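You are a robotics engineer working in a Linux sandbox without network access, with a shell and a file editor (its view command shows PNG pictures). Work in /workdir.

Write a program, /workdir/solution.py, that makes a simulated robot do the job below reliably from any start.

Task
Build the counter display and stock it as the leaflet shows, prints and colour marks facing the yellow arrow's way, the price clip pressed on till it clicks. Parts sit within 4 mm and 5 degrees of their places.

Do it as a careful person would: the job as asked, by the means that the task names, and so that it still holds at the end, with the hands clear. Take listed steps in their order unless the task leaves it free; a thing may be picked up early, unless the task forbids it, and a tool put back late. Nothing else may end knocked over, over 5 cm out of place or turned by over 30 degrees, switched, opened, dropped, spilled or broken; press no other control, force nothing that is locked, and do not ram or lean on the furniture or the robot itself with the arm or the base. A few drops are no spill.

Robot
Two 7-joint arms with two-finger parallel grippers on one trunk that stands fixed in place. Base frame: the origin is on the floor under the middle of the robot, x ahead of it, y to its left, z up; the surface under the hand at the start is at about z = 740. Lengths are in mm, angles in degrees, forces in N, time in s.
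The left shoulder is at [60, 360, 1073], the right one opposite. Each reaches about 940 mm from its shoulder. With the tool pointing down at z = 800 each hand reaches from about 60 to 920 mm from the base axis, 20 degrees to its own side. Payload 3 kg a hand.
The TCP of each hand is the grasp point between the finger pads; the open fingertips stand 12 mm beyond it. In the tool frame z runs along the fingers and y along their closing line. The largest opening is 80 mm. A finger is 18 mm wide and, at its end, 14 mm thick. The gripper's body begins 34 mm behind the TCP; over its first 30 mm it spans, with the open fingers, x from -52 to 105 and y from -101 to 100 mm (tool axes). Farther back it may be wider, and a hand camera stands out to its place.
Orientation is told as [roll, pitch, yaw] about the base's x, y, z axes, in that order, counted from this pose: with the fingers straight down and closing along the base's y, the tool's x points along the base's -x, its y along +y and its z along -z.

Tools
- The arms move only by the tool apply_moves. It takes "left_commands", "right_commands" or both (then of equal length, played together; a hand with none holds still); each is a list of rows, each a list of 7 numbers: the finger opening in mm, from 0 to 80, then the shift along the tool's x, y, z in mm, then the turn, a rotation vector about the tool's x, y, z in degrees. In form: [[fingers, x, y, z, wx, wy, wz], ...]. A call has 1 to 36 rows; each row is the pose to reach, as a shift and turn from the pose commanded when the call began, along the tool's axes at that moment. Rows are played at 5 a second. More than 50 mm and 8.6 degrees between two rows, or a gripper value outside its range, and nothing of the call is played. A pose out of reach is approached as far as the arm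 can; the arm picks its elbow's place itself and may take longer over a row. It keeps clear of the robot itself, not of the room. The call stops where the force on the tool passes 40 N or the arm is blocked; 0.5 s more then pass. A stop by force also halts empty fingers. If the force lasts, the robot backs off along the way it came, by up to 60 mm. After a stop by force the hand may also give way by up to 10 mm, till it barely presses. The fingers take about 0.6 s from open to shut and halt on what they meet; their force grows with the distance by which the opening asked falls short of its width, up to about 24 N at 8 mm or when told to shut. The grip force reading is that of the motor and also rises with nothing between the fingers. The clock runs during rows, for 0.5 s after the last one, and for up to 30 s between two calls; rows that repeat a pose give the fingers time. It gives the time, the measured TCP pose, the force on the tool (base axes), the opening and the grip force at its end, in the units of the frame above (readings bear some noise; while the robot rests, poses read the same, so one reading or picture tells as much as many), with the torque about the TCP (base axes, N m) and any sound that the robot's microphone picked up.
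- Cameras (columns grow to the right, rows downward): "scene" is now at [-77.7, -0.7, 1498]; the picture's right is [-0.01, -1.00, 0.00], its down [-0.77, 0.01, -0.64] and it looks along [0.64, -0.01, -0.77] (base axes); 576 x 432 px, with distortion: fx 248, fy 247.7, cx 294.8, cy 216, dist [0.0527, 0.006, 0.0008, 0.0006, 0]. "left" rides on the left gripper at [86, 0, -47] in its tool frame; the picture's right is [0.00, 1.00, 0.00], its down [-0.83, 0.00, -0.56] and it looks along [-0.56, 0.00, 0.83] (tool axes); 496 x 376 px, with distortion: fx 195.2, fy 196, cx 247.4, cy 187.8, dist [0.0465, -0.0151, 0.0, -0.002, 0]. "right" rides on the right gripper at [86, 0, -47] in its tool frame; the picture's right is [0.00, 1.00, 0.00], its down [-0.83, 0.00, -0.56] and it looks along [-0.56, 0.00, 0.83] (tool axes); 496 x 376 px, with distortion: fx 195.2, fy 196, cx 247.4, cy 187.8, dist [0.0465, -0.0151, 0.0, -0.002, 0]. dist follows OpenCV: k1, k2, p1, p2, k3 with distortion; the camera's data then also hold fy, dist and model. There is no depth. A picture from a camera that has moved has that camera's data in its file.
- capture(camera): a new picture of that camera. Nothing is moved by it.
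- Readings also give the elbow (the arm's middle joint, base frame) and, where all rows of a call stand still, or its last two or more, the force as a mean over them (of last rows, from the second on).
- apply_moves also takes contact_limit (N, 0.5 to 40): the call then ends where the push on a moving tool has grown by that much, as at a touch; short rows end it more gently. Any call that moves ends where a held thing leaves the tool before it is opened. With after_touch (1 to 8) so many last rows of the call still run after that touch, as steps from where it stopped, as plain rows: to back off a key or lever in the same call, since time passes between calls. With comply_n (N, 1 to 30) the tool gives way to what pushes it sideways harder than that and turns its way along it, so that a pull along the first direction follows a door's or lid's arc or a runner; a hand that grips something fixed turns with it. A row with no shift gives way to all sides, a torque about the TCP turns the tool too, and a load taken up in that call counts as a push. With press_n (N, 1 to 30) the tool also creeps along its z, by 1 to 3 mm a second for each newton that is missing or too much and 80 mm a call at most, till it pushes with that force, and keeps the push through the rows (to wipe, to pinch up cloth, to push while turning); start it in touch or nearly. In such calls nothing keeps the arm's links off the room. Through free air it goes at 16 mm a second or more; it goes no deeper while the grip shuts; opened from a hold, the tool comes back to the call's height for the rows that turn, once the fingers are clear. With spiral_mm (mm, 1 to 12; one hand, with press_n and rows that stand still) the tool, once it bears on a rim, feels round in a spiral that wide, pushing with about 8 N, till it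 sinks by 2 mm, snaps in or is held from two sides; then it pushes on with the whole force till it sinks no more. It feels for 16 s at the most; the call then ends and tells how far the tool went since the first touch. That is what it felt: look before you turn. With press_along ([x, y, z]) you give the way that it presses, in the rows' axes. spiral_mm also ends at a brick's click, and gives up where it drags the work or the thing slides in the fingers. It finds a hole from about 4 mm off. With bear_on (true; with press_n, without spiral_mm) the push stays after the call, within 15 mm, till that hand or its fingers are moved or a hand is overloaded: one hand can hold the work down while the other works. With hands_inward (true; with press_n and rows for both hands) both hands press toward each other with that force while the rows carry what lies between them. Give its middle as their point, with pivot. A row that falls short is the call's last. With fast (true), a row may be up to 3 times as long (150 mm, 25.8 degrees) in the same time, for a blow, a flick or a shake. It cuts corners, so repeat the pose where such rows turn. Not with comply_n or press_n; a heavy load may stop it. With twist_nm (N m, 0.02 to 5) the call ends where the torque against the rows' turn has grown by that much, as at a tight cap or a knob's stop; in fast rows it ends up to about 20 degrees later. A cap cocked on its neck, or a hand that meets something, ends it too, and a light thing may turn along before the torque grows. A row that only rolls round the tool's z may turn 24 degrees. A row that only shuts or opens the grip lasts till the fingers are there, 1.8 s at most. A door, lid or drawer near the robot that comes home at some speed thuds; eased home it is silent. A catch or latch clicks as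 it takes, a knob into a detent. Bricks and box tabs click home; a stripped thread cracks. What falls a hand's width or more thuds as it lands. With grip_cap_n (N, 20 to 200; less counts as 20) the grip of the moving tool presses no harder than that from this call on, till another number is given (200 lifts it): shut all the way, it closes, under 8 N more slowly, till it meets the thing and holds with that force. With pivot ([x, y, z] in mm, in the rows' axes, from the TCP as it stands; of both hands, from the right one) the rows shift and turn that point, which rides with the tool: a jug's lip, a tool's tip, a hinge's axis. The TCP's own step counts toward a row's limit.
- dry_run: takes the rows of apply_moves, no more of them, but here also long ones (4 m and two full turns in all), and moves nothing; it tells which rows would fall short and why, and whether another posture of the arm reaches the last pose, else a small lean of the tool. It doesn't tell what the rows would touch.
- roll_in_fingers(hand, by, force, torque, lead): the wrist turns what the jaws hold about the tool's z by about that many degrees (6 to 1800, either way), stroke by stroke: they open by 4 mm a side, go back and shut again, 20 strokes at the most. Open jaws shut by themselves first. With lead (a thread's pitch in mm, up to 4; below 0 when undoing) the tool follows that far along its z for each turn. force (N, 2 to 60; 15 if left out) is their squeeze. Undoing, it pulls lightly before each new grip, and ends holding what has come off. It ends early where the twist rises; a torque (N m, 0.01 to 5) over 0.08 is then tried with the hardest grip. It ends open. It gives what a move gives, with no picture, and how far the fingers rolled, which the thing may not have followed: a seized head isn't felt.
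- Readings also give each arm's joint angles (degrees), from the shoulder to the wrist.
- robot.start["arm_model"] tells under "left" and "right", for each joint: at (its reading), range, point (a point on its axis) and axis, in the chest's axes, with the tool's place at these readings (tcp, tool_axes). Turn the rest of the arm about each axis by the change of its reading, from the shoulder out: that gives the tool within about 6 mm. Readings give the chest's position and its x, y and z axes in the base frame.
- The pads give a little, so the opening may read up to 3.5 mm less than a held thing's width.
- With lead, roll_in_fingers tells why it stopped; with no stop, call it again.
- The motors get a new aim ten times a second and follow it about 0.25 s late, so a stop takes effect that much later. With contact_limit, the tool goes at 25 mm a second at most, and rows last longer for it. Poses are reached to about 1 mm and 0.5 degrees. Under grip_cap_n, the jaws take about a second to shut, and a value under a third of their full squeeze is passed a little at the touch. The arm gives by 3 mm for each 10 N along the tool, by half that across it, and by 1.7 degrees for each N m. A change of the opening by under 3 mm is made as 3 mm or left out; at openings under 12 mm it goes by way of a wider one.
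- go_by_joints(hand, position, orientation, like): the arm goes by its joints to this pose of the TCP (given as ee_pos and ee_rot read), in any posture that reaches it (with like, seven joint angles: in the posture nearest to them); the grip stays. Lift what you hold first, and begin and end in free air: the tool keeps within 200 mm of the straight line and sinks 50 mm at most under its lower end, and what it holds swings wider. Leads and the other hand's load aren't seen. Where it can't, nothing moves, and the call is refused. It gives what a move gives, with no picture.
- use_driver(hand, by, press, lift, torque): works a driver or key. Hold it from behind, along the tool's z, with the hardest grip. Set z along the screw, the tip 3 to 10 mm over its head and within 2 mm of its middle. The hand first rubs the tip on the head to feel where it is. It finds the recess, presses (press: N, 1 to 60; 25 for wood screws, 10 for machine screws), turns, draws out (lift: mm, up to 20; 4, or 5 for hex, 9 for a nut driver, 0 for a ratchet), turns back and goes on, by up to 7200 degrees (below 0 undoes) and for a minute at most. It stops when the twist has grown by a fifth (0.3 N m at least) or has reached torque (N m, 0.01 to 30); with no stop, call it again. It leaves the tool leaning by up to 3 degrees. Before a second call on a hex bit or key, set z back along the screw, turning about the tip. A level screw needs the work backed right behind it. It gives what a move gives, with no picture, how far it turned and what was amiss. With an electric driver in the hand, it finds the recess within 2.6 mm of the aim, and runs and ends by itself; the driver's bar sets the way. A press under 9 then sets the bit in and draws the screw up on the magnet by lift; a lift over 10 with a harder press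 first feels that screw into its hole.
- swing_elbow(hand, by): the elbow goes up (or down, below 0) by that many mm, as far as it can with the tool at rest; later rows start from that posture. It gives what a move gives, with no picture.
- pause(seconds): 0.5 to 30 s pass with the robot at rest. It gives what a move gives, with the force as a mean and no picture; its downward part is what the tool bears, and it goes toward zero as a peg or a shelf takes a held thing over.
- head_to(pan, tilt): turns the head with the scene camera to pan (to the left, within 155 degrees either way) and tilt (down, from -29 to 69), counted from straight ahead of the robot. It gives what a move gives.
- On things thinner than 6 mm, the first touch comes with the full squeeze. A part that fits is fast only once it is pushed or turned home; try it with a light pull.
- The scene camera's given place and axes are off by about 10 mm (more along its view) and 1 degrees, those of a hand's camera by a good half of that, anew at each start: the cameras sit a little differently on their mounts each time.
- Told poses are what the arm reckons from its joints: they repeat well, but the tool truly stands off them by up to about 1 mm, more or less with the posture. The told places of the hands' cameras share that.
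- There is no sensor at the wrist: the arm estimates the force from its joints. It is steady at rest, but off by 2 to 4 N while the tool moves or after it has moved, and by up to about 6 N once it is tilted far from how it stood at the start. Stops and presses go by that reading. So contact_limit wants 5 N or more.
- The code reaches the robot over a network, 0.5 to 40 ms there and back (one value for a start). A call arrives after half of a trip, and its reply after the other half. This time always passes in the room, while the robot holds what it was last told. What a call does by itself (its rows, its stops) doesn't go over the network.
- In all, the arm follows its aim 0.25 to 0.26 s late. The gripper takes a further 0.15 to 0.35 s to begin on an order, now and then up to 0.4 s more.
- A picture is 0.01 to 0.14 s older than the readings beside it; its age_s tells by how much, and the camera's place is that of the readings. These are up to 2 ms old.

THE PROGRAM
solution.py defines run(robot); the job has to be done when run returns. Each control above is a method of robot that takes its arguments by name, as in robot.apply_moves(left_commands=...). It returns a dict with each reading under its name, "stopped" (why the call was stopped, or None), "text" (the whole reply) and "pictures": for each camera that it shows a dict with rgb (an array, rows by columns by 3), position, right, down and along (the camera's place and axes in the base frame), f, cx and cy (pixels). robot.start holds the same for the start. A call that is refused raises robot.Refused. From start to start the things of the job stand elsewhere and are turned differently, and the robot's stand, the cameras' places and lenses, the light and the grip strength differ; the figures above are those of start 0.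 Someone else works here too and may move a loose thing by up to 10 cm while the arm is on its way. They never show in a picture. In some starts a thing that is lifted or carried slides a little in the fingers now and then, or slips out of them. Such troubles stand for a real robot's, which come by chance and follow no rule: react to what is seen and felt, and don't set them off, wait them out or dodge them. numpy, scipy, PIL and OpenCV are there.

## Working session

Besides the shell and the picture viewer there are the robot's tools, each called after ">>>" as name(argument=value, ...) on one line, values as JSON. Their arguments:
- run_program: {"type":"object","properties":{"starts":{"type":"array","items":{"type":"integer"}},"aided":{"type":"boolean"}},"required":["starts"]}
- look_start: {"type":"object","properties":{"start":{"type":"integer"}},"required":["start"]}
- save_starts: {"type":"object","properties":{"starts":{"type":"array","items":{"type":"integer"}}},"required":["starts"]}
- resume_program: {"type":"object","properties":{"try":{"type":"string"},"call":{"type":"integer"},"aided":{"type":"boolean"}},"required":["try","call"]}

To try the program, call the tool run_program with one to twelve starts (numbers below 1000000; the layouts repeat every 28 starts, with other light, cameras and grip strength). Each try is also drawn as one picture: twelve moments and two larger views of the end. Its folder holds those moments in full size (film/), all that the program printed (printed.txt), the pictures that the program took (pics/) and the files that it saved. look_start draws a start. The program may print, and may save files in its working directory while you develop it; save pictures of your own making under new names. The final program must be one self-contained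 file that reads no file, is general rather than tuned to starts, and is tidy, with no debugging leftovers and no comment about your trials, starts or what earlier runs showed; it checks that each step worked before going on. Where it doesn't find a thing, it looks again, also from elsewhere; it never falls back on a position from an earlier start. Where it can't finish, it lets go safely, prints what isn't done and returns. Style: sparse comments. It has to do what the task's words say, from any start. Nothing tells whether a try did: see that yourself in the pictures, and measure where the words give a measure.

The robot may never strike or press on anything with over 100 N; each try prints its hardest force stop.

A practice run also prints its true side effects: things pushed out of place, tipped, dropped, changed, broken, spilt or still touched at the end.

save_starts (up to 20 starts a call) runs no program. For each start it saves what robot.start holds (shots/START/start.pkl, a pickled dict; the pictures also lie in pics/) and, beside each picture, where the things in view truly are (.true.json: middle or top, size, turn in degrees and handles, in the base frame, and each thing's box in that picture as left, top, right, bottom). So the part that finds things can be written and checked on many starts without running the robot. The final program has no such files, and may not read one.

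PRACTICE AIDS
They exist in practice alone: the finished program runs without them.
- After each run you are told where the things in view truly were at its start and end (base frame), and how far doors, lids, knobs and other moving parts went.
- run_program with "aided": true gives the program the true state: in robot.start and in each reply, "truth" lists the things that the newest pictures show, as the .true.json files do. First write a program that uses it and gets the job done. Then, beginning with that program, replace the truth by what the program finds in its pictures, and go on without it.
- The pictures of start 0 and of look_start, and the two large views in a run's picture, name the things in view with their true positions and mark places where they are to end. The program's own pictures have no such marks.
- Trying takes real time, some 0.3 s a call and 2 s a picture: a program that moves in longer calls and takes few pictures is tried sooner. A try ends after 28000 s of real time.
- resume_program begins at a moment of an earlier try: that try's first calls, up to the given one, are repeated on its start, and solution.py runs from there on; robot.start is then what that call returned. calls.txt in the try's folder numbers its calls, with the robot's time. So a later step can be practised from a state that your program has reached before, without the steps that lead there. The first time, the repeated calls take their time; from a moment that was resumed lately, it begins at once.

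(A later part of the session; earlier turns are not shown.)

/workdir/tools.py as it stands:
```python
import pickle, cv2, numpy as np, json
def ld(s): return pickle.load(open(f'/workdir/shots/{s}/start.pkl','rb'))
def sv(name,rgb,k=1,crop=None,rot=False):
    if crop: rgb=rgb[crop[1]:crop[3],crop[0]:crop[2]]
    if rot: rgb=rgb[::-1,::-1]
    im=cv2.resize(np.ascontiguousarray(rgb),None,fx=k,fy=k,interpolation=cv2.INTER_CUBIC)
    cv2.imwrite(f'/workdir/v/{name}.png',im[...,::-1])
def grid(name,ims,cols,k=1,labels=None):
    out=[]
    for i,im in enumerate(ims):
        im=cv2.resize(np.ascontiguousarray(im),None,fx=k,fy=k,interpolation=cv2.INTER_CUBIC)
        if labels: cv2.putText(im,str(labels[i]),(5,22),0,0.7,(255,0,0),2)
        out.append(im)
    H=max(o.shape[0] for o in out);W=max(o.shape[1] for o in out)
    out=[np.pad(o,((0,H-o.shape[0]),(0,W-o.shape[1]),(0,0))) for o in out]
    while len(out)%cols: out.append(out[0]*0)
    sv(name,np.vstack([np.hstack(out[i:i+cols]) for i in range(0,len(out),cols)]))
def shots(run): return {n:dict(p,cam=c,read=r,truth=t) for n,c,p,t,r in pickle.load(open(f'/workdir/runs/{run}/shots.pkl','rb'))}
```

>>> run_program(starts=[213,214,215,217,218,220,221,223,201,202,205,207])

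```text
start 213: the program ran to its end; ended at 1139 s after 679 calls; force stops 0; side effects: none; picture: runs/053_start213/film.png
truly, at the start (base frame, mm): display base middle [513.0, 35.0, 758.0], turned -88.0 degrees; stepped wing middle [474.0, 386.0, 849.0], turned -85.0 degrees; stepped wing middle [477.0, 350.0, 849.0], turned -85.0 degrees; back brace middle [482.0, 280.0, 777.0], turned 5.0 degrees; header card middle [479.0, 315.0, 799.0], turned 5.0 degrees; round topper middle [407.0, 219.0, 785.0], turned 5.0 degrees; lip balm tier middle [562.0, -248.0, 762.0], turned -89.0 degrees; lip balm carton middle [368.0, -252.0, 785.0], turned -89.0 degrees; lip balm carton middle [366.0, -140.0, 785.0], turned -89.0 degrees; lip balm carton middle [354.0, -428.0, 776.0], turned 91.0 degrees; serum tier middle [628.0, -247.0, 762.0], turned -89.0 degrees; serum bottle middle [369.0, -308.0, 788.0], turned -89.0 degrees; serum bottle middle [427.0, -284.0, 788.0], turned -89.0 degrees; serum bottle middle [367.0, -196.0, 788.0], turned -89.0 degrees; cream tier middle [496.0, -250.0, 762.0], turned -89.0 degrees; cream carton middle [426.0, -431.0, 782.0], turned 9.0 degrees
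truly, at the end (base frame, mm): display base middle [514.0, 35.0, 758.0], turned -87.0 degrees; stepped wing middle [532.0, -75.0, 844.0], turned -87.0 degrees; stepped wing middle [521.0, 147.0, 844.0], turned -87.0 degrees; back brace middle [609.0, 40.0, 812.0], turned -87.0 degrees; header card middle [589.0, 39.0, 942.0], turned -87.0 degrees; round topper middle [592.0, -35.0, 990.0], turned -87.0 degrees; lip balm tier middle [458.0, 33.0, 793.0], turned -87.0 degrees; lip balm carton middle [454.0, 99.0, 822.0], turned -87.0 degrees; lip balm carton middle [458.0, 33.0, 822.0], turned -87.0 degrees; lip balm carton middle [462.0, -33.0, 822.0], turned -87.0 degrees; serum tier middle [507.0, 35.0, 829.0], turned -87.0 degrees; serum bottle middle [505.0, 101.0, 861.0], turned 129.0 degrees; serum bottle middle [507.0, 35.0, 861.0], turned 94.0 degrees; serum bottle middle [509.0, -31.0, 861.0], turned 108.0 degrees; cream tier middle [556.0, 38.0, 865.0], turned -87.0 degrees; cream carton middle [552.0, 105.0, 900.0], turned -87.0 degrees
The display is built and stocked.

start 214: the program ran to its end; ended at 1182 s after 715 calls; force stops 0; side effects: none; picture: runs/053_start214/film.png
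truly, at the start (base frame, mm): display base middle [463.0, -4.0, 758.0], turned -2.0 degrees; stepped wing middle [453.0, 360.0, 849.0], turned -93.0 degrees; stepped wing middle [451.0, 325.0, 849.0], turned -93.0 degrees; back brace middle [446.0, 255.0, 777.0], turned -3.0 degrees; header card middle [448.0, 290.0, 799.0], turned -3.0 degrees; round topper middle [363.0, 205.0, 785.0], turned -3.0 degrees; lip balm tier middle [532.0, -310.0, 762.0], turned -90.0 degrees; lip balm carton middle [338.0, -310.0, 785.0], turned -90.0 degrees; lip balm carton middle [338.0, -198.0, 785.0], turned -90.0 degrees; lip balm carton middle [277.0, -285.0, 776.0], turned -30.0 degrees; serum tier middle [598.0, -310.0, 762.0], turned -90.0 degrees; serum bottle middle [338.0, -366.0, 788.0], turned -90.0 degrees; serum bottle middle [396.0, -343.0, 788.0], turned -90.0 degrees; serum bottle middle [338.0, -254.0, 788.0], turned -90.0 degrees; cream tier middle [466.0, -310.0, 762.0], turned -90.0 degrees; cream carton middle [395.0, -531.0, 753.0], turned -180.0 degrees
truly, at the end (base frame, mm): display base middle [467.0, -8.0, 758.0], turned -3.0 degrees; stepped wing middle [578.0, -3.0, 844.0], turned -3.0 degrees; stepped wing middle [356.0, 9.0, 844.0], turned -3.0 degrees; back brace middle [472.0, 85.0, 812.0], turned -3.0 degrees; header card middle [471.0, 65.0, 942.0], turned -3.0 degrees; round topper middle [546.0, 61.0, 990.0], turned -3.0 degrees; lip balm tier middle [465.0, -67.0, 793.0], turned -3.0 degrees; lip balm carton middle [399.0, -64.0, 822.0], turned -3.0 degrees; lip balm carton middle [465.0, -67.0, 822.0], turned -3.0 degrees; lip balm carton middle [530.0, -70.0, 822.0], turned -3.0 degrees; serum tier middle [467.0, -18.0, 829.0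], turned -3.0 degrees; serum bottle middle [401.0, -15.0, 861.0], turned -167.0 degrees; serum bottle middle [467.0, -19.0, 861.0], turned 179.0 degrees; serum bottle middle [533.0, -22.0, 861.0], turned -179.0 degrees; cream tier middle [468.0, 32.0, 865.0], turned -4.0 degrees; cream carton middle [402.0, 36.0, 900.0], turned -4.0 degrees
The display is built and stocked.

start 215: the program ran to its end; ended at 985 s after 627 calls; force stops 0; side effects: none; picture: runs/053_start215/film.png
truly, at the start (base frame, mm): display base middle [465.0, 137.0, 758.0], turned -87.0 degrees; stepped wing middle [515.0, 534.0, 849.0], turned -102.0 degrees; stepped wing middle [508.0, 500.0, 849.0], turned -102.0 degrees; back brace middle [493.0, 431.0, 777.0], turned -12.0 degrees; header card middle [500.0, 466.0, 799.0], turned -12.0 degrees; round topper middle [403.0, 393.0, 785.0], turned -12.0 degrees; lip balm tier middle [562.0, -160.0, 762.0], turned -90.0 degrees; lip balm carton middle [368.0, -160.0, 785.0], turned -90.0 degrees; lip balm carton middle [368.0, -48.0, 785.0], turned -90.0 degrees; lip balm carton middle [359.0, -336.0, 776.0], turned 92.0 degrees; serum tier middle [628.0, -160.0, 762.0], turned -90.0 degrees; serum bottle middle [368.0, -216.0, 788.0], turned -90.0 degrees; serum bottle middle [426.0, -193.0, 788.0], turned -90.0 degrees; serum bottle middle [368.0, -104.0, 788.0], turned -90.0 degrees; cream tier middle [496.0, -160.0, 762.0], turned -90.0 degrees; cream carton middle [452.0, -380.0, 758.0], turned -116.0 degrees
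truly, at the end (base frame, mm): display base middle [466.0, 137.0, 758.0], turned -86.0 degrees; stepped wing middle [486.0, 27.0, 844.0], turned -86.0 degrees; stepped wing middle [471.0, 249.0, 844.0], turned -86.0 degrees; back brace middle [561.0, 143.0, 812.0], turned -86.0 degrees; header card middle [542.0, 141.0, 942.0], turned -86.0 degrees; round topper middle [547.0, 65.0, 990.0], turned -86.0 degrees; lip balm tier middle [410.0, 134.0, 793.0], turned -86.0 degrees; lip balm carton middle [406.0, 199.0, 822.0], turned -86.0 degrees; lip balm carton middle [410.0, 133.0, 822.0], turned -86.0 degrees; lip balm carton middle [415.0, 68.0, 822.0], turned -86.0 degrees; serum tier middle [460.0, 136.0, 829.0], turned -86.0 degrees; serum bottle middle [456.0, 201.0, 861.0], turned -149.0 degrees; serum bottle middle [459.0, 136.0, 861.0], turned 88.0 degrees; serum bottle middle [464.0, 71.0, 861.0], turned 11.0 degrees; cream tier middle [508.0, 139.0, 865.0], turned -86.0 degrees; cream carton middle [503.0, 205.0, 900.0], turned -86.0 degrees
The display is built and stocked.

start 217: the program ran to its end; ended at 1098 s after 671 calls; force stops 0; side effects: none; picture: runs/053_start217/film.png
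truly, at the start (base frame, mm): display base middle [423.0, 92.0, 758.0], turned -91.0 degrees; stepped wing middle [451.0, 448.0, 849.0], turned -94.0 degrees; stepped wing middle [448.0, 413.0, 849.0], turned -94.0 degrees; back brace middle [443.0, 343.0, 777.0], turned -4.0 degrees; header card middle [445.0, 378.0, 799.0], turned -4.0 degrees; round topper middle [360.0, 293.0, 785.0], turned -4.0 degrees; lip balm tier middle [515.0, -193.0, 762.0], turned -89.0 degrees; lip balm carton middle [321.0, -195.0, 785.0], turned -89.0 degrees; lip balm carton middle [320.0, -83.0, 785.0], turned -89.0 degrees; lip balm carton middle [395.0, -377.0, 776.0], turned 7.0 degrees; serum tier middle [581.0, -192.0, 762.0], turned -89.0 degrees; serum bottle middle [322.0, -251.0, 788.0], turned -89.0 degrees; serum bottle middle [379.0, -227.0, 788.0], turned -89.0 degrees; serum bottle middle [320.0, -139.0, 788.0], turned -89.0 degrees; cream tier middle [449.0, -194.0, 762.0], turned -89.0 degrees; cream carton middle [475.0, -380.0, 782.0], turned -9.0 degrees
truly, at the end (base frame, mm): display base middle [424.0, 90.0, 758.0], turned -91.0 degrees; stepped wing middle [433.0, -22.0, 844.0], turned -91.0 degrees; stepped wing middle [438.0, 201.0, 844.0], turned -91.0 degrees; header card middle [498.0, 88.0, 942.0], turned -91.0 degrees; round topper middle [497.0, 14.0, 990.0], turned -92.0 degrees; lip balm tier middle [366.0, 91.0, 793.0], turned -92.0 degrees; lip balm carton middle [368.0, 157.0, 822.0], turned -92.0 degrees; lip balm carton middle [366.0, 91.0, 822.0], turned -91.0 degrees; lip balm carton middle [365.0, 26.0, 822.0], turned -92.0 degrees; serum tier middle [415.0, 90.0, 829.0], turned -91.0 degrees; serum bottle middle [416.0, 155.0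, 861.0], turned -157.0 degrees; serum bottle middle [415.0, 90.0, 861.0], turned 86.0 degrees; serum bottle middle [414.0, 23.0, 861.0], turned 176.0 degrees; cream tier middle [465.0, 90.0, 865.0], turned -91.0 degrees; cream carton middle [466.0, 155.0, 900.0], turned -91.0 degrees; cream carton middle [465.0, 89.0, 900.0], turned -91.0 degrees
The display is built and stocked.

start 218: the program ran to its end; ended at 1024 s after 659 calls; force stops 0; side effects: none; picture: runs/053_start218/film.png
truly, at the start (base frame, mm): display base middle [544.0, 182.0, 758.0], turned -3.0 degrees; stepped wing middle [602.0, 525.0, 849.0], turned -92.0 degrees; stepped wing middle [600.0, 490.0, 849.0], turned -92.0 degrees; back brace middle [597.0, 420.0, 777.0], turned -2.0 degrees; header card middle [599.0, 455.0, 799.0], turned -2.0 degrees; round topper middle [515.0, 368.0, 785.0], turned -2.0 degrees; lip balm tier middle [662.0, -160.0, 762.0], turned -90.0 degrees; lip balm carton middle [468.0, -160.0, 785.0], turned -90.0 degrees; lip balm carton middle [468.0, -48.0, 785.0], turned -90.0 degrees; lip balm carton middle [496.0, -327.0, 776.0], turned -113.0 degrees; serum tier middle [728.0, -160.0, 762.0], turned -90.0 degrees; serum bottle middle [468.0, -216.0, 788.0], turned -90.0 degrees; serum bottle middle [526.0, -193.0, 788.0], turned -90.0 degrees; serum bottle middle [468.0, -104.0, 788.0], turned -90.0 degrees; cream tier middle [596.0, -160.0, 762.0], turned -90.0 degrees; cream carton middle [526.0, -259.0, 791.0], turned -90.0 degrees
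truly, at the end (base frame, mm): display base middle [545.0, 182.0, 758.0], turned -3.0 degrees; stepped wing middle [657.0, 187.0, 844.0], turned -3.0 degrees; stepped wing middle [435.0, 201.0, 844.0], turned -3.0 degrees; back brace middle [551.0, 277.0, 812.0], turned -4.0 degrees; header card middle [550.0, 257.0, 942.0], turned -4.0 degrees; round topper middle [625.0, 252.0, 990.0], turned -4.0 degrees; lip balm tier middle [542.0, 126.0, 793.0], turned -4.0 degrees; lip balm carton middle [475.0, 131.0, 822.0], turned -4.0 degrees; lip balm carton middle [542.0, 127.0, 822.0], turned -4.0 degrees; lip balm carton middle [607.0, 123.0, 822.0], turned -3.0 degrees; serum tier middle [545.0, 174.0, 829.0], turned -4.0 degrees; serum bottle middle [480.0, 179.0, 861.0], turned 171.0 degrees; serum bottle middle [546.0, 174.0, 861.0], turned -143.0 degrees; serum bottle middle [611.0, 169.0, 861.0], turned -81.0 degrees; cream tier middle [548.0, 223.0, 865.0], turned -4.0 degrees; cream carton middle [482.0, 228.0, 900.0], turned -5.0 degrees
Looking again, as the topper could not be reached by the fingers.
The display is built and stocked.

start 220: the program ran to its end; ended at 1323 s after 781 calls; force stops 0; side effects: none; picture: runs/053_start220/film.png
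truly, at the start (base frame, mm): display base middle [405.0, -34.0, 758.0], turned -176.0 degrees; stepped wing middle [421.0, 326.0, 849.0], turned -90.0 degrees; stepped wing middle [421.0, 293.0, 849.0], turned -90.0 degrees; back brace middle [420.0, 222.0, 777.0], turned 0.0 degrees; header card middle [420.0, 257.0, 799.0], turned 0.0 degrees; round topper middle [340.0, 167.0, 785.0], turned 0.0 degrees; lip balm tier middle [512.0, -360.0, 762.0], turned -90.0 degrees; lip balm carton middle [318.0, -360.0, 785.0], turned -90.0 degrees; lip balm carton middle [318.0, -248.0, 785.0], turned -90.0 degrees; lip balm carton middle [298.0, -538.0, 776.0], turned -33.0 degrees; serum tier middle [578.0, -360.0, 762.0], turned -90.0 degrees; serum bottle middle [318.0, -416.0, 788.0], turned -90.0 degrees; serum bottle middle [376.0, -393.0, 788.0], turned -90.0 degrees; serum bottle middle [318.0, -304.0, 788.0], turned -90.0 degrees; cream tier middle [446.0, -360.0, 762.0], turned -90.0 degrees; cream carton middle [376.0, -459.0, 791.0], turned -90.0 degrees
truly, at the end (base frame, mm): display base middle [404.0, -34.0, 758.0], turned -176.0 degrees; stepped wing middle [294.0, -54.0, 844.0], turned -176.0 degrees; stepped wing middle [516.0, -39.0, 844.0], turned -176.0 degrees; back brace middle [410.0, -129.0, 812.0], turned -176.0 degrees; header card middle [410.0, -109.0, 942.0], turned -176.0 degrees; round topper middle [335.0, -113.0, 990.0], turned -176.0 degrees; lip balm tier middle [401.0, 23.0, 793.0], turned -176.0 degrees; lip balm carton middle [467.0, 27.0, 822.0], turned -176.0 degrees; lip balm carton middle [401.0, 22.0, 822.0], turned -176.0 degrees; lip balm carton middle [336.0, 18.0, 822.0], turned -176.0 degrees; serum tier middle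 [404.0, -26.0, 829.0], turned -176.0 degrees; serum bottle middle [471.0, -21.0, 861.0], turned 35.0 degrees; serum bottle middle [405.0, -26.0, 861.0], turned -2.0 degrees; serum bottle middle [339.0, -31.0, 861.0], turned 68.0 degrees; cream tier middle [407.0, -75.0, 865.0], turned -176.0 degrees; cream carton middle [473.0, -70.0, 900.0], turned -176.0 degrees
Looking again, as the pink serum has left the fingers.
Looking again, as the yellow serum has left the fingers.
Looking again, as the yellow serum has left the fingers.
The display is built and stocked.

start 221: the program ran to its end; ended at 1044 s after 658 calls; force stops 0; side effects: none; picture: runs/053_start221/film.png
truly, at the start (base frame, mm): display base middle [481.0, 16.0, 758.0], turned -91.0 degrees; stepped wing middle [449.0, 384.0, 849.0], turned -101.0 degrees; stepped wing middle [443.0, 351.0, 849.0], turned -101.0 degrees; back brace middle [429.0, 282.0, 777.0], turned -11.0 degrees; header card middle [436.0, 317.0, 799.0], turned -11.0 degrees; round topper middle [340.0, 243.0, 785.0], turned -11.0 degrees; lip balm tier middle [499.0, -294.0, 762.0], turned -90.0 degrees; lip balm carton middle [305.0, -294.0, 785.0], turned -90.0 degrees; lip balm carton middle [305.0, -182.0, 785.0], turned -90.0 degrees; lip balm carton middle [302.0, -485.0, 776.0], turned 111.0 degrees; serum tier middle [565.0, -295.0, 762.0], turned -90.0 degrees; serum bottle middle [305.0, -350.0, 788.0], turned -90.0 degrees; serum bottle middle [363.0, -327.0, 788.0], turned -90.0 degrees; serum bottle middle [305.0, -238.0, 788.0], turned -90.0 degrees; cream tier middle [433.0, -294.0, 762.0], turned -90.0 degrees; cream carton middle [393.0, -476.0, 782.0], turned -71.0 degrees
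truly, at the end (base frame, mm): display base middle [482.0, 14.0, 758.0], turned -91.0 degrees; stepped wing middle [490.0, -97.0, 844.0], turned -91.0 degrees; stepped wing middle [497.0, 125.0, 844.0], turned -92.0 degrees; back brace middle [577.0, 12.0, 812.0], turned -92.0 degrees; header card middle [557.0, 12.0, 942.0], turned -92.0 degrees; round topper middle [554.0, -64.0, 990.0], turned -92.0 degrees; lip balm tier middle [425.0, 16.0, 793.0], turned -92.0 degrees; lip balm carton middle [427.0, 82.0, 822.0], turned -92.0 degrees; lip balm carton middle [425.0, 16.0, 822.0], turned -92.0 degrees; lip balm carton middle [422.0, -50.0, 822.0], turned -92.0 degrees; serum tier middle [474.0, 15.0, 829.0], turned -92.0 degrees; serum bottle middle [475.0, 81.0, 861.0], turned 95.0 degrees; serum bottle middle [474.0, 15.0, 861.0], turned 110.0 degrees; serum bottle middle [471.0, -52.0, 861.0], turned -172.0 degrees; cream tier middle [523.0, 14.0, 865.0], turned -92.0 degrees; cream carton middle [525.0, 79.0, 900.0], turned -92.0 degrees
The display is built and stocked.

start 223: the program ran to its end; ended at 1129 s after 685 calls; force stops 0; side effects: none; picture: runs/053_start223/film.png
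truly, at the start (base frame, mm): display base middle [499.0, 39.0, 758.0], turned -5.0 degrees; stepped wing middle [464.0, 390.0, 849.0], turned -90.0 degrees; stepped wing middle [463.0, 356.0, 849.0], turned -90.0 degrees; back brace middle [462.0, 286.0, 777.0], turned 0.0 degrees; header card middle [463.0, 321.0, 799.0], turned 0.0 degrees; round topper middle [382.0, 231.0, 785.0], turned 0.0 degrees; lip balm tier middle [562.0, -260.0, 762.0], turned -90.0 degrees; lip balm carton middle [368.0, -260.0, 785.0], turned -90.0 degrees; lip balm carton middle [368.0, -148.0, 785.0], turned -90.0 degrees; lip balm carton middle [377.0, -470.0, 751.0], turned 10.0 degrees; serum tier middle [628.0, -260.0, 762.0], turned -90.0 degrees; serum bottle middle [368.0, -316.0, 788.0], turned -90.0 degrees; serum bottle middle [426.0, -293.0, 788.0], turned -90.0 degrees; serum bottle middle [424.0, -448.0, 754.0], turned 171.0 degrees; cream tier middle [496.0, -260.0, 762.0], turned -90.0 degrees; cream carton middle [426.0, -359.0, 791.0], turned -90.0 degrees
truly, at the end (base frame, mm): display base middle [501.0, 40.0, 758.0], turned -5.0 degrees; stepped wing middle [613.0, 43.0, 844.0], turned -5.0 degrees; stepped wing middle [391.0, 63.0, 844.0], turned -5.0 degrees; back brace middle [509.0, 135.0, 812.0], turned -5.0 degrees; header card middle [507.0, 115.0, 942.0], turned -5.0 degrees; round topper middle [582.0, 109.0, 990.0], turned -5.0 degrees; lip balm tier middle [496.0, -16.0, 793.0], turned -5.0 degrees; lip balm carton middle [431.0, -10.0, 822.0], turned -5.0 degrees; lip balm carton middle [497.0, -16.0, 822.0], turned -5.0 degrees; lip balm carton middle [563.0, -22.0, 822.0], turned -5.0 degrees; serum tier middle [501.0, 32.0, 829.0],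 turned -5.0 degrees; serum bottle middle [436.0, 38.0, 861.0], turned -162.0 degrees; serum bottle middle [502.0, 32.0, 861.0], turned 170.0 degrees; serum bottle middle [567.0, 26.0, 861.0], turned 40.0 degrees; cream tier middle [504.0, 82.0, 865.0], turned -5.0 degrees; cream carton middle [439.0, 88.0, 900.0], turned -5.0 degrees
Looking again, as the near wing is not where it was.
The display is built and stocked.

start 201: the program ran to its end; ended at 683 s after 399 calls; force stops 0; side effects: none; picture: runs/053_start201/film.png
truly, at the start (base frame, mm): display base middle [672.0, -13.0, 758.0], turned -101.0 degrees; stepped wing middle [665.0, 363.0, 849.0], turned -99.0 degrees; stepped wing middle [660.0, 329.0, 849.0], turned -99.0 degrees; back brace middle [649.0, 260.0, 777.0], turned -9.0 degrees; header card middle [654.0, 295.0, 799.0], turned -9.0 degrees; round topper middle [562.0, 218.0, 785.0], turned -9.0 degrees; lip balm tier middle [712.0, -310.0, 762.0], turned -90.0 degrees; lip balm carton middle [518.0, -310.0, 785.0], turned -90.0 degrees; lip balm carton middle [518.0, -198.0, 785.0], turned -90.0 degrees; lip balm carton middle [559.0, -515.0, 751.0], turned 1.0 degrees; serum tier middle [778.0, -310.0, 762.0], turned -90.0 degrees; serum bottle middle [518.0, -366.0, 788.0], turned -90.0 degrees; serum bottle middle [576.0, -343.0, 788.0], turned -90.0 degrees; serum bottle middle [682.0, -485.0, 779.0], turned -120.0 degrees; cream tier middle [646.0, -310.0, 762.0], turned -90.0 degrees; cream carton middle [484.0, -483.0, 782.0], turned -163.0 degrees
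truly, at the end (base frame, mm): display base middle [673.0, -15.0, 758.0], turned -101.0 degrees; stepped wing middle [665.0, -127.0, 844.0], turned -101.0 degrees; stepped wing middle [705.0, 92.0, 844.0], turned -101.0 degrees; back brace middle [824.0, 232.0, 777.0], turned -11.0 degrees; header card middle [752.0, 280.0, 799.0], turned -8.0 degrees; round topper middle [735.0, 193.0, 785.0], turned -11.0 degrees; lip balm tier middle [712.0, -310.0, 762.0], turned -90.0 degrees; lip balm carton middle [518.0, -310.0, 785.0], turned -90.0 degrees; lip balm carton middle [518.0, -198.0, 785.0], turned -90.0 degrees; lip balm carton middle [559.0, -515.0, 751.0], turned 1.0 degrees; serum tier middle [778.0, -310.0, 762.0], turned -90.0 degrees; serum bottle middle [518.0, -366.0, 788.0], turned -90.0 degrees; serum bottle middle [576.0, -343.0, 788.0], turned -90.0 degrees; serum bottle middle [682.0, -485.0, 779.0], turned -120.0 degrees; cream tier middle [646.0, -310.0, 762.0], turned -90.0 degrees; cream carton middle [484.0, -483.0, 782.0], turned -163.0 degrees
Looking again, as the brace is not where it was.
Trying again, as the brace is not to be seen.
Trying again, as the brace is not to be seen.
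Stopped: the brace is not to be seen.
Not in place: brace, lip balm tier, serum tier, cream tier, pink cream, green cream, yellow cream, pink serum, green serum, yellow serum, pink lip balm, green lip balm, yellow lip balm, header, topper.

start 202: the program ran to its end; ended at 1007 s after 650 calls; force stops 0; side effects: none; picture: runs/053_start202/film.png
truly, at the start (base frame, mm): display base middle [553.0, 61.0, 758.0], turned -8.0 degrees; stepped wing middle [592.0, 404.0, 849.0], turned -89.0 degrees; stepped wing middle [593.0, 369.0, 849.0], turned -89.0 degrees; back brace middle [593.0, 299.0, 777.0], turned 1.0 degrees; header card middle [592.0, 334.0, 799.0], turned 1.0 degrees; round topper middle [513.0, 243.0, 785.0], turned 1.0 degrees; lip balm tier middle [653.0, -242.0, 762.0], turned -86.0 degrees; lip balm carton middle [460.0, -257.0, 785.0], turned -86.0 degrees; lip balm carton middle [451.0, -146.0, 785.0], turned -86.0 degrees; lip balm carton middle [443.0, -427.0, 776.0], turned -131.0 degrees; serum tier middle [735.0, -323.0, 762.0], turned 102.0 degrees; serum bottle middle [464.0, -313.0, 788.0], turned -86.0 degrees; serum bottle middle [520.0, -286.0, 788.0], turned -86.0 degrees; serum bottle middle [455.0, -201.0, 788.0], turned -86.0 degrees; cream tier middle [587.0, -247.0, 762.0], turned -86.0 degrees; cream carton middle [581.0, -461.0, 758.0], turned 77.0 degrees
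truly, at the end (base frame, mm): display base middle [556.0, 62.0, 758.0], turned -8.0 degrees; stepped wing middle [668.0, 59.0, 844.0], turned -8.0 degrees; stepped wing middle [447.0, 89.0, 844.0], turned -8.0 degrees; back brace middle [569.0, 156.0, 812.0], turned -8.0 degrees; header card middle [566.0, 136.0, 942.0], turned -8.0 degrees; round topper middle [640.0, 126.0, 990.0], turned -8.0 degrees; lip balm tier middle [549.0, 6.0, 793.0], turned -7.0 degrees; lip balm carton middle [484.0, 14.0, 822.0], turned -8.0 degrees; lip balm carton middle [549.0, 6.0, 822.0], turned -7.0 degrees; lip balm carton middle [615.0, -3.0, 822.0], turned -7.0 degrees; serum tier middle [556.0, 53.0, 829.0], turned -8.0 degrees; serum bottle middle [491.0, 62.0, 861.0], turned -158.0 degrees; serum bottle middle [556.0, 53.0, 861.0], turned -169.0 degrees; serum bottle middle [621.0, 44.0, 861.0], turned -140.0 degrees; cream tier middle [562.0, 103.0, 865.0], turned -7.0 degrees; cream carton middle [497.0, 112.0, 900.0], turned -7.0 degrees
The display is built and stocked.

start 205: the program ran to its end; ended at 1084 s after 686 calls; force stops 0; side effects: none; picture: runs/053_start205/film.png
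truly, at the start (base frame, mm): display base middle [423.0, 36.0, 758.0], turned 13.0 degrees; stepped wing middle [375.0, 415.0, 849.0], turned -95.0 degrees; stepped wing middle [372.0, 381.0, 849.0], turned -95.0 degrees; back brace middle [366.0, 311.0, 777.0], turned -5.0 degrees; header card middle [369.0, 346.0, 799.0], turned -5.0 degrees; round topper middle [282.0, 262.0, 785.0], turned -5.0 degrees; lip balm tier middle [462.0, -260.0, 762.0], turned -90.0 degrees; lip balm carton middle [268.0, -260.0, 785.0], turned -90.0 degrees; lip balm carton middle [268.0, -148.0, 785.0], turned -90.0 degrees; lip balm carton middle [300.0, -463.0, 751.0], turned 13.0 degrees; serum tier middle [528.0, -260.0, 762.0], turned -90.0 degrees; serum bottle middle [268.0, -316.0, 788.0], turned -90.0 degrees; serum bottle middle [326.0, -293.0, 788.0], turned -90.0 degrees; serum bottle middle [268.0, -204.0, 788.0], turned -90.0 degrees; cream tier middle [396.0, -260.0, 762.0], turned -90.0 degrees; cream carton middle [326.0, -359.0, 791.0], turned -90.0 degrees
truly, at the end (base frame, mm): display base middle [424.0, 36.0, 758.0], turned 13.0 degrees; stepped wing middle [530.0, 72.0, 844.0], turned 13.0 degrees; stepped wing middle [313.0, 22.0, 844.0], turned 13.0 degrees; back brace middle [402.0, 128.0, 812.0], turned 13.0 degrees; header card middle [407.0, 108.0, 942.0], turned 13.0 degrees; round topper middle [480.0, 125.0, 990.0], turned 13.0 degrees; lip balm tier middle [437.0, -20.0, 793.0], turned 13.0 degrees; lip balm carton middle [374.0, -35.0, 822.0], turned 13.0 degrees; lip balm carton middle [437.0, -20.0, 822.0], turned 13.0 degrees; lip balm carton middle [502.0, -5.0, 822.0], turned 13.0 degrees; serum tier middle [427.0, 27.0, 829.0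], turned 13.0 degrees; serum bottle middle [362.0, 12.0, 861.0], turned -141.0 degrees; serum bottle middle [427.0, 28.0, 861.0], turned -157.0 degrees; serum bottle middle [491.0, 41.0, 861.0], turned -60.0 degrees; cream tier middle [415.0, 75.0, 865.0], turned 13.0 degrees; cream carton middle [351.0, 61.0, 900.0], turned 13.0 degrees
The display is built and stocked.

start 207: the program ran to its end; ended at 1027 s after 647 calls; force stops 0; side effects: none; picture: runs/053_start207/film.png
truly, at the start (base frame, mm): display base middle [406.0, -47.0, 758.0], turned -97.0 degrees; stepped wing middle [401.0, 307.0, 849.0], turned -89.0 degrees; stepped wing middle [401.0, 273.0, 849.0], turned -89.0 degrees; back brace middle [402.0, 202.0, 777.0], turned 1.0 degrees; header card middle [401.0, 237.0, 799.0], turned 1.0 degrees; round topper middle [322.0, 146.0, 785.0], turned 1.0 degrees; lip balm tier middle [512.0, -360.0, 762.0], turned -90.0 degrees; lip balm carton middle [318.0, -360.0, 785.0], turned -90.0 degrees; lip balm carton middle [318.0, -248.0, 785.0], turned -90.0 degrees; lip balm carton middle [361.0, -538.0, 776.0], turned -52.0 degrees; serum tier middle [578.0, -360.0, 762.0], turned -90.0 degrees; serum bottle middle [318.0, -416.0, 788.0], turned -90.0 degrees; serum bottle middle [376.0, -393.0, 788.0], turned -90.0 degrees; serum bottle middle [318.0, -304.0, 788.0], turned -90.0 degrees; cream tier middle [446.0, -360.0, 762.0], turned -90.0 degrees; cream carton middle [490.0, -535.0, 782.0], turned 60.0 degrees
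truly, at the end (base frame, mm): display base middle [409.0, -47.0, 758.0], turned -96.0 degrees; stepped wing middle [409.0, -159.0, 844.0], turned -96.0 degrees; stepped wing middle [435.0, 62.0, 844.0], turned -96.0 degrees; back brace middle [504.0, -58.0, 812.0], turned -97.0 degrees; header card middle [484.0, -55.0, 942.0], turned -97.0 degrees; round topper middle [476.0, -130.0, 990.0], turned -97.0 degrees; lip balm tier middle [353.0, -41.0, 793.0], turned -97.0 degrees; lip balm carton middle [361.0, 24.0, 822.0], turned -97.0 degrees; lip balm carton middle [353.0, -42.0, 822.0], turned -96.0 degrees; lip balm carton middle [345.0, -107.0, 822.0], turned -96.0 degrees; serum tier middle [401.0, -47.0, 829.0], turned -96.0 degrees; serum bottle middle [408.0, 19.0, 861.0], turned 116.0 degrees; serum bottle middle [401.0, -46.0, 861.0], turned 88.0 degrees; serum bottle middle [393.0, -112.0, 861.0], turned 28.0 degrees; cream tier middle [450.0, -52.0, 865.0], turned -96.0 degrees; cream carton middle [458.0, 13.0, 900.0], turned -97.0 degrees
The display is built and stocked.
```

View /workdir/runs/053_start201/film.png

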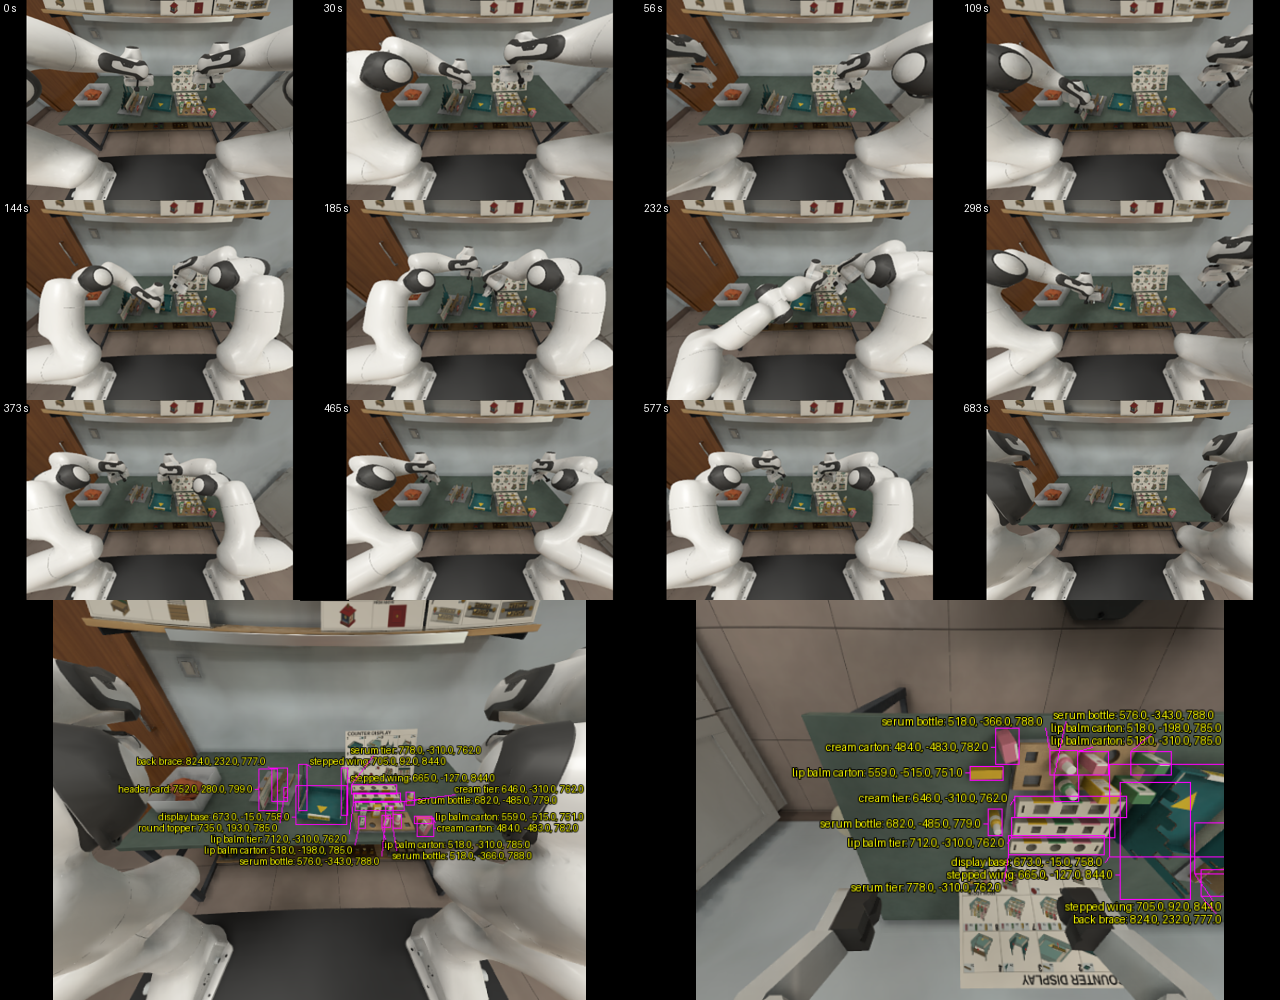

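```bash
cd /workdir; ls runs/053_start201 runs/053_start201/film; ls runs/053_start201/pics | grep png | tr '\n' ' '; grep -n capture runs/053_start201/calls.txt | head -50 | cut -c1-90 | tr '\n' ';'; cat fp.py
```

```text
runs/053_start201:
calls.txt
film
film.png
pics
printed.txt
solution.py

runs/053_start201/film:
00_0s.png
01_30s.png
02_56s.png
03_109s.png
04_144s.png
05_185s.png
06_232s.png
07_298s.png
08_373s.png
09_465s.png
10_577s.png
11_683s.png
000_left.png 000_right.png 000_scene.png 005_left.png 009_right.png 012_left.png 016_left.png 020_left.png 023_left.png 028_left.png 032_left.png 035_right.png 041_right.png 045_right.png 048_right.png 052_right.png 055_right.png 064_left.png 080_left.png 091_right.png 092_left.png 109_left.png 119_left.png 127_left.png 133_right.png 134_left.png 138_right.png 139_left.png 144_left.png 151_left.png 160_left.png 165_right.png 166_left.png 171_right.png 172_left.png 176_left.png 186_left.png 204_left.png 209_left.png 212_left.png 215_left.png 218_left.png 222_left.png 225_left.png 228_left.png 232_left.png 235_left.png 238_left.png 242_left.png 245_left.png 248_right.png 251_right.png 255_right.png 258_right.png 261_right.png 264_right.png 268_right.png 271_right.png 274_right.png 277_right.png 280_right.png 284_right.png 287_left.png 290_left.png 293_left.png 296_left.png 300_left.png 303_left.png 306_left.png 309_left.png 313_left.png 316_left.png 319_left.png 322_right.png 325_right.png 329_right.png 332_right.png 335_right.png 338_right.png 341_right.png 345_right.png 348_right.png 351_right.png 354_right.png 357_right.png 360_right.png 365_right.png 368_right.png 371_right.png 374_right.png 378_right.png 381_right.png 384_right.png 387_right.png 390_right.png 393_right.png 397_right.png 400_right.png 403_right.png 406_right.png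 409_right.png 412_right.png 415_left.png 419_left.png 422_left.png 425_left.png 428_left.png 431_left.png 434_left.png 437_left.png 5:5 3.7 s capture;8:8 5.1 s capture;11:11 8.3 s capture;14:14 18.4 s capture;17:17 21.9 s capture;20:20 25.3 s capture;24:24 32.3 s capture;27:27 35.1 s capture;30:30 39.3 s capture;35:35 45.7 s capture;38:38 49.1 s capture;41:41 54.0 s capture;44:44 55.8 s capture;47:47 59.1 s capture;54:54 96.5 s capture;67:67 118.1 s capture;76:76 136.0 s capture;77:77 136.1 s capture;92:92 154.4 s capture;101:101 167.9 s capture;108:108 178.9 s capture;113:113 185.1 s capture;114:114 185.2 s capture;118:118 192.1 s capture;119:119 192.2 s capture;123:123 197.4 s capture;130:130 205.0 s capture;137:137 219.2 s capture;142:142 225.8 s capture;143:143 225.9 s capture;147:147 232.7 s capture;148:148 232.8 s capture;152:152 237.7 s capture;161:161 267.6 s capture;177:177 297.1 s capture;181:181 302.5 s capture;184:184 306.7 s capture;187:187 309.0 s capture;190:190 312.2 s capture;193:193 319.4 s capture;196:196 323.0 s capture;199:199 329.8 s capture;202:202 332.8 s capture;205:205 340.7 s capture;208:208 345.0 s capture;211:211 350.8 s capture;214:214 353.9 s capture;217:217 360.0 s capture;220:220 364.5 s capture;223:223 372.6 s capture;"""python fp.py RUN_startN cols k name... : grid of a run's saved pictures"""
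import sys,cv2,glob
from tools import grid
run,cols,k,*names=sys.argv[1:]
fs=[glob.glob(f'runs/{run}/pics/{n}*.png')[0] for n in names]
grid('a',[cv2.imread(f)[::-1,::-1,::-1] for f in fs],int(cols),float(k),labels=[f.split('/')[-1][:-4] for f in fs])
```

```bash
cd /workdir && sed -n 145,185p runs/053_start201/calls.txt | cut -c1-200; python fp.py 053_start201 3 1.0 151 176 186 204 209 212; python - <<'E'
import json,glob
for n in (151,176,186,204,209,212):
    f=glob.glob(f'/workdir/runs/053_start201/pics/{n:03d}*.json')[0]; p=json.load(open(f)); print(n,p['position'],p['along'])
E
```

```text
145 231.8 s apply_moves
146 232.7 s apply_moves
147 232.7 s capture
148 232.8 s capture
149 235.2 s apply_moves
150 236.6 s apply_moves
151 237.7 s apply_moves
152 237.7 s capture
153 254.9 s dry_run
154 258.8 s apply_moves
155 258.9 s dry_run
156 263.4 s apply_moves
157 263.4 s dry_run
158 264.8 s apply_moves
159 264.8 s dry_run
160 267.5 s apply_moves
161 267.6 s capture
162 268.4 s apply_moves
163 272.4 s apply_moves
164 273.7 s apply_moves
165 281.5 s apply_moves
166 283.2 s apply_moves
167 284.1 s apply_moves
168 285.5 s apply_moves
169 286.9 s apply_moves
170 288.0 s apply_moves
171 289.2 s dry_run
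172 292.4 s apply_moves
173 292.6 s dry_run
174 294.0 s apply_moves
175 294.0 s dry_run
176 297.1 s apply_moves
177 297.1 s capture
178 298.2 s dry_run
179 300.8 s apply_moves
180 302.5 s apply_moves
181 302.5 s capture
182 303.8 s dry_run
183 306.7 s apply_moves
184 306.7 s capture
185 306.9 s dry_run
151 [632.1, 367.8, 1007.8] [0.7499, -0.116, -0.6513]
176 [632.4, -122.1, 1005.5] [0.7423, -0.1378, -0.6556]
186 [468.8, 321.3, 930.3] [0.5599, -0.0823, -0.8245]
204 [512.3, 279.1, 897.9] [0.4395, -0.0634, -0.896]
209 [484.8, 165.2, 947.1] [0.6495, 0.3719, -0.6632]
212 [522.6, 334.6, 985.9] [0.4977, -0.2904, -0.8174]
```

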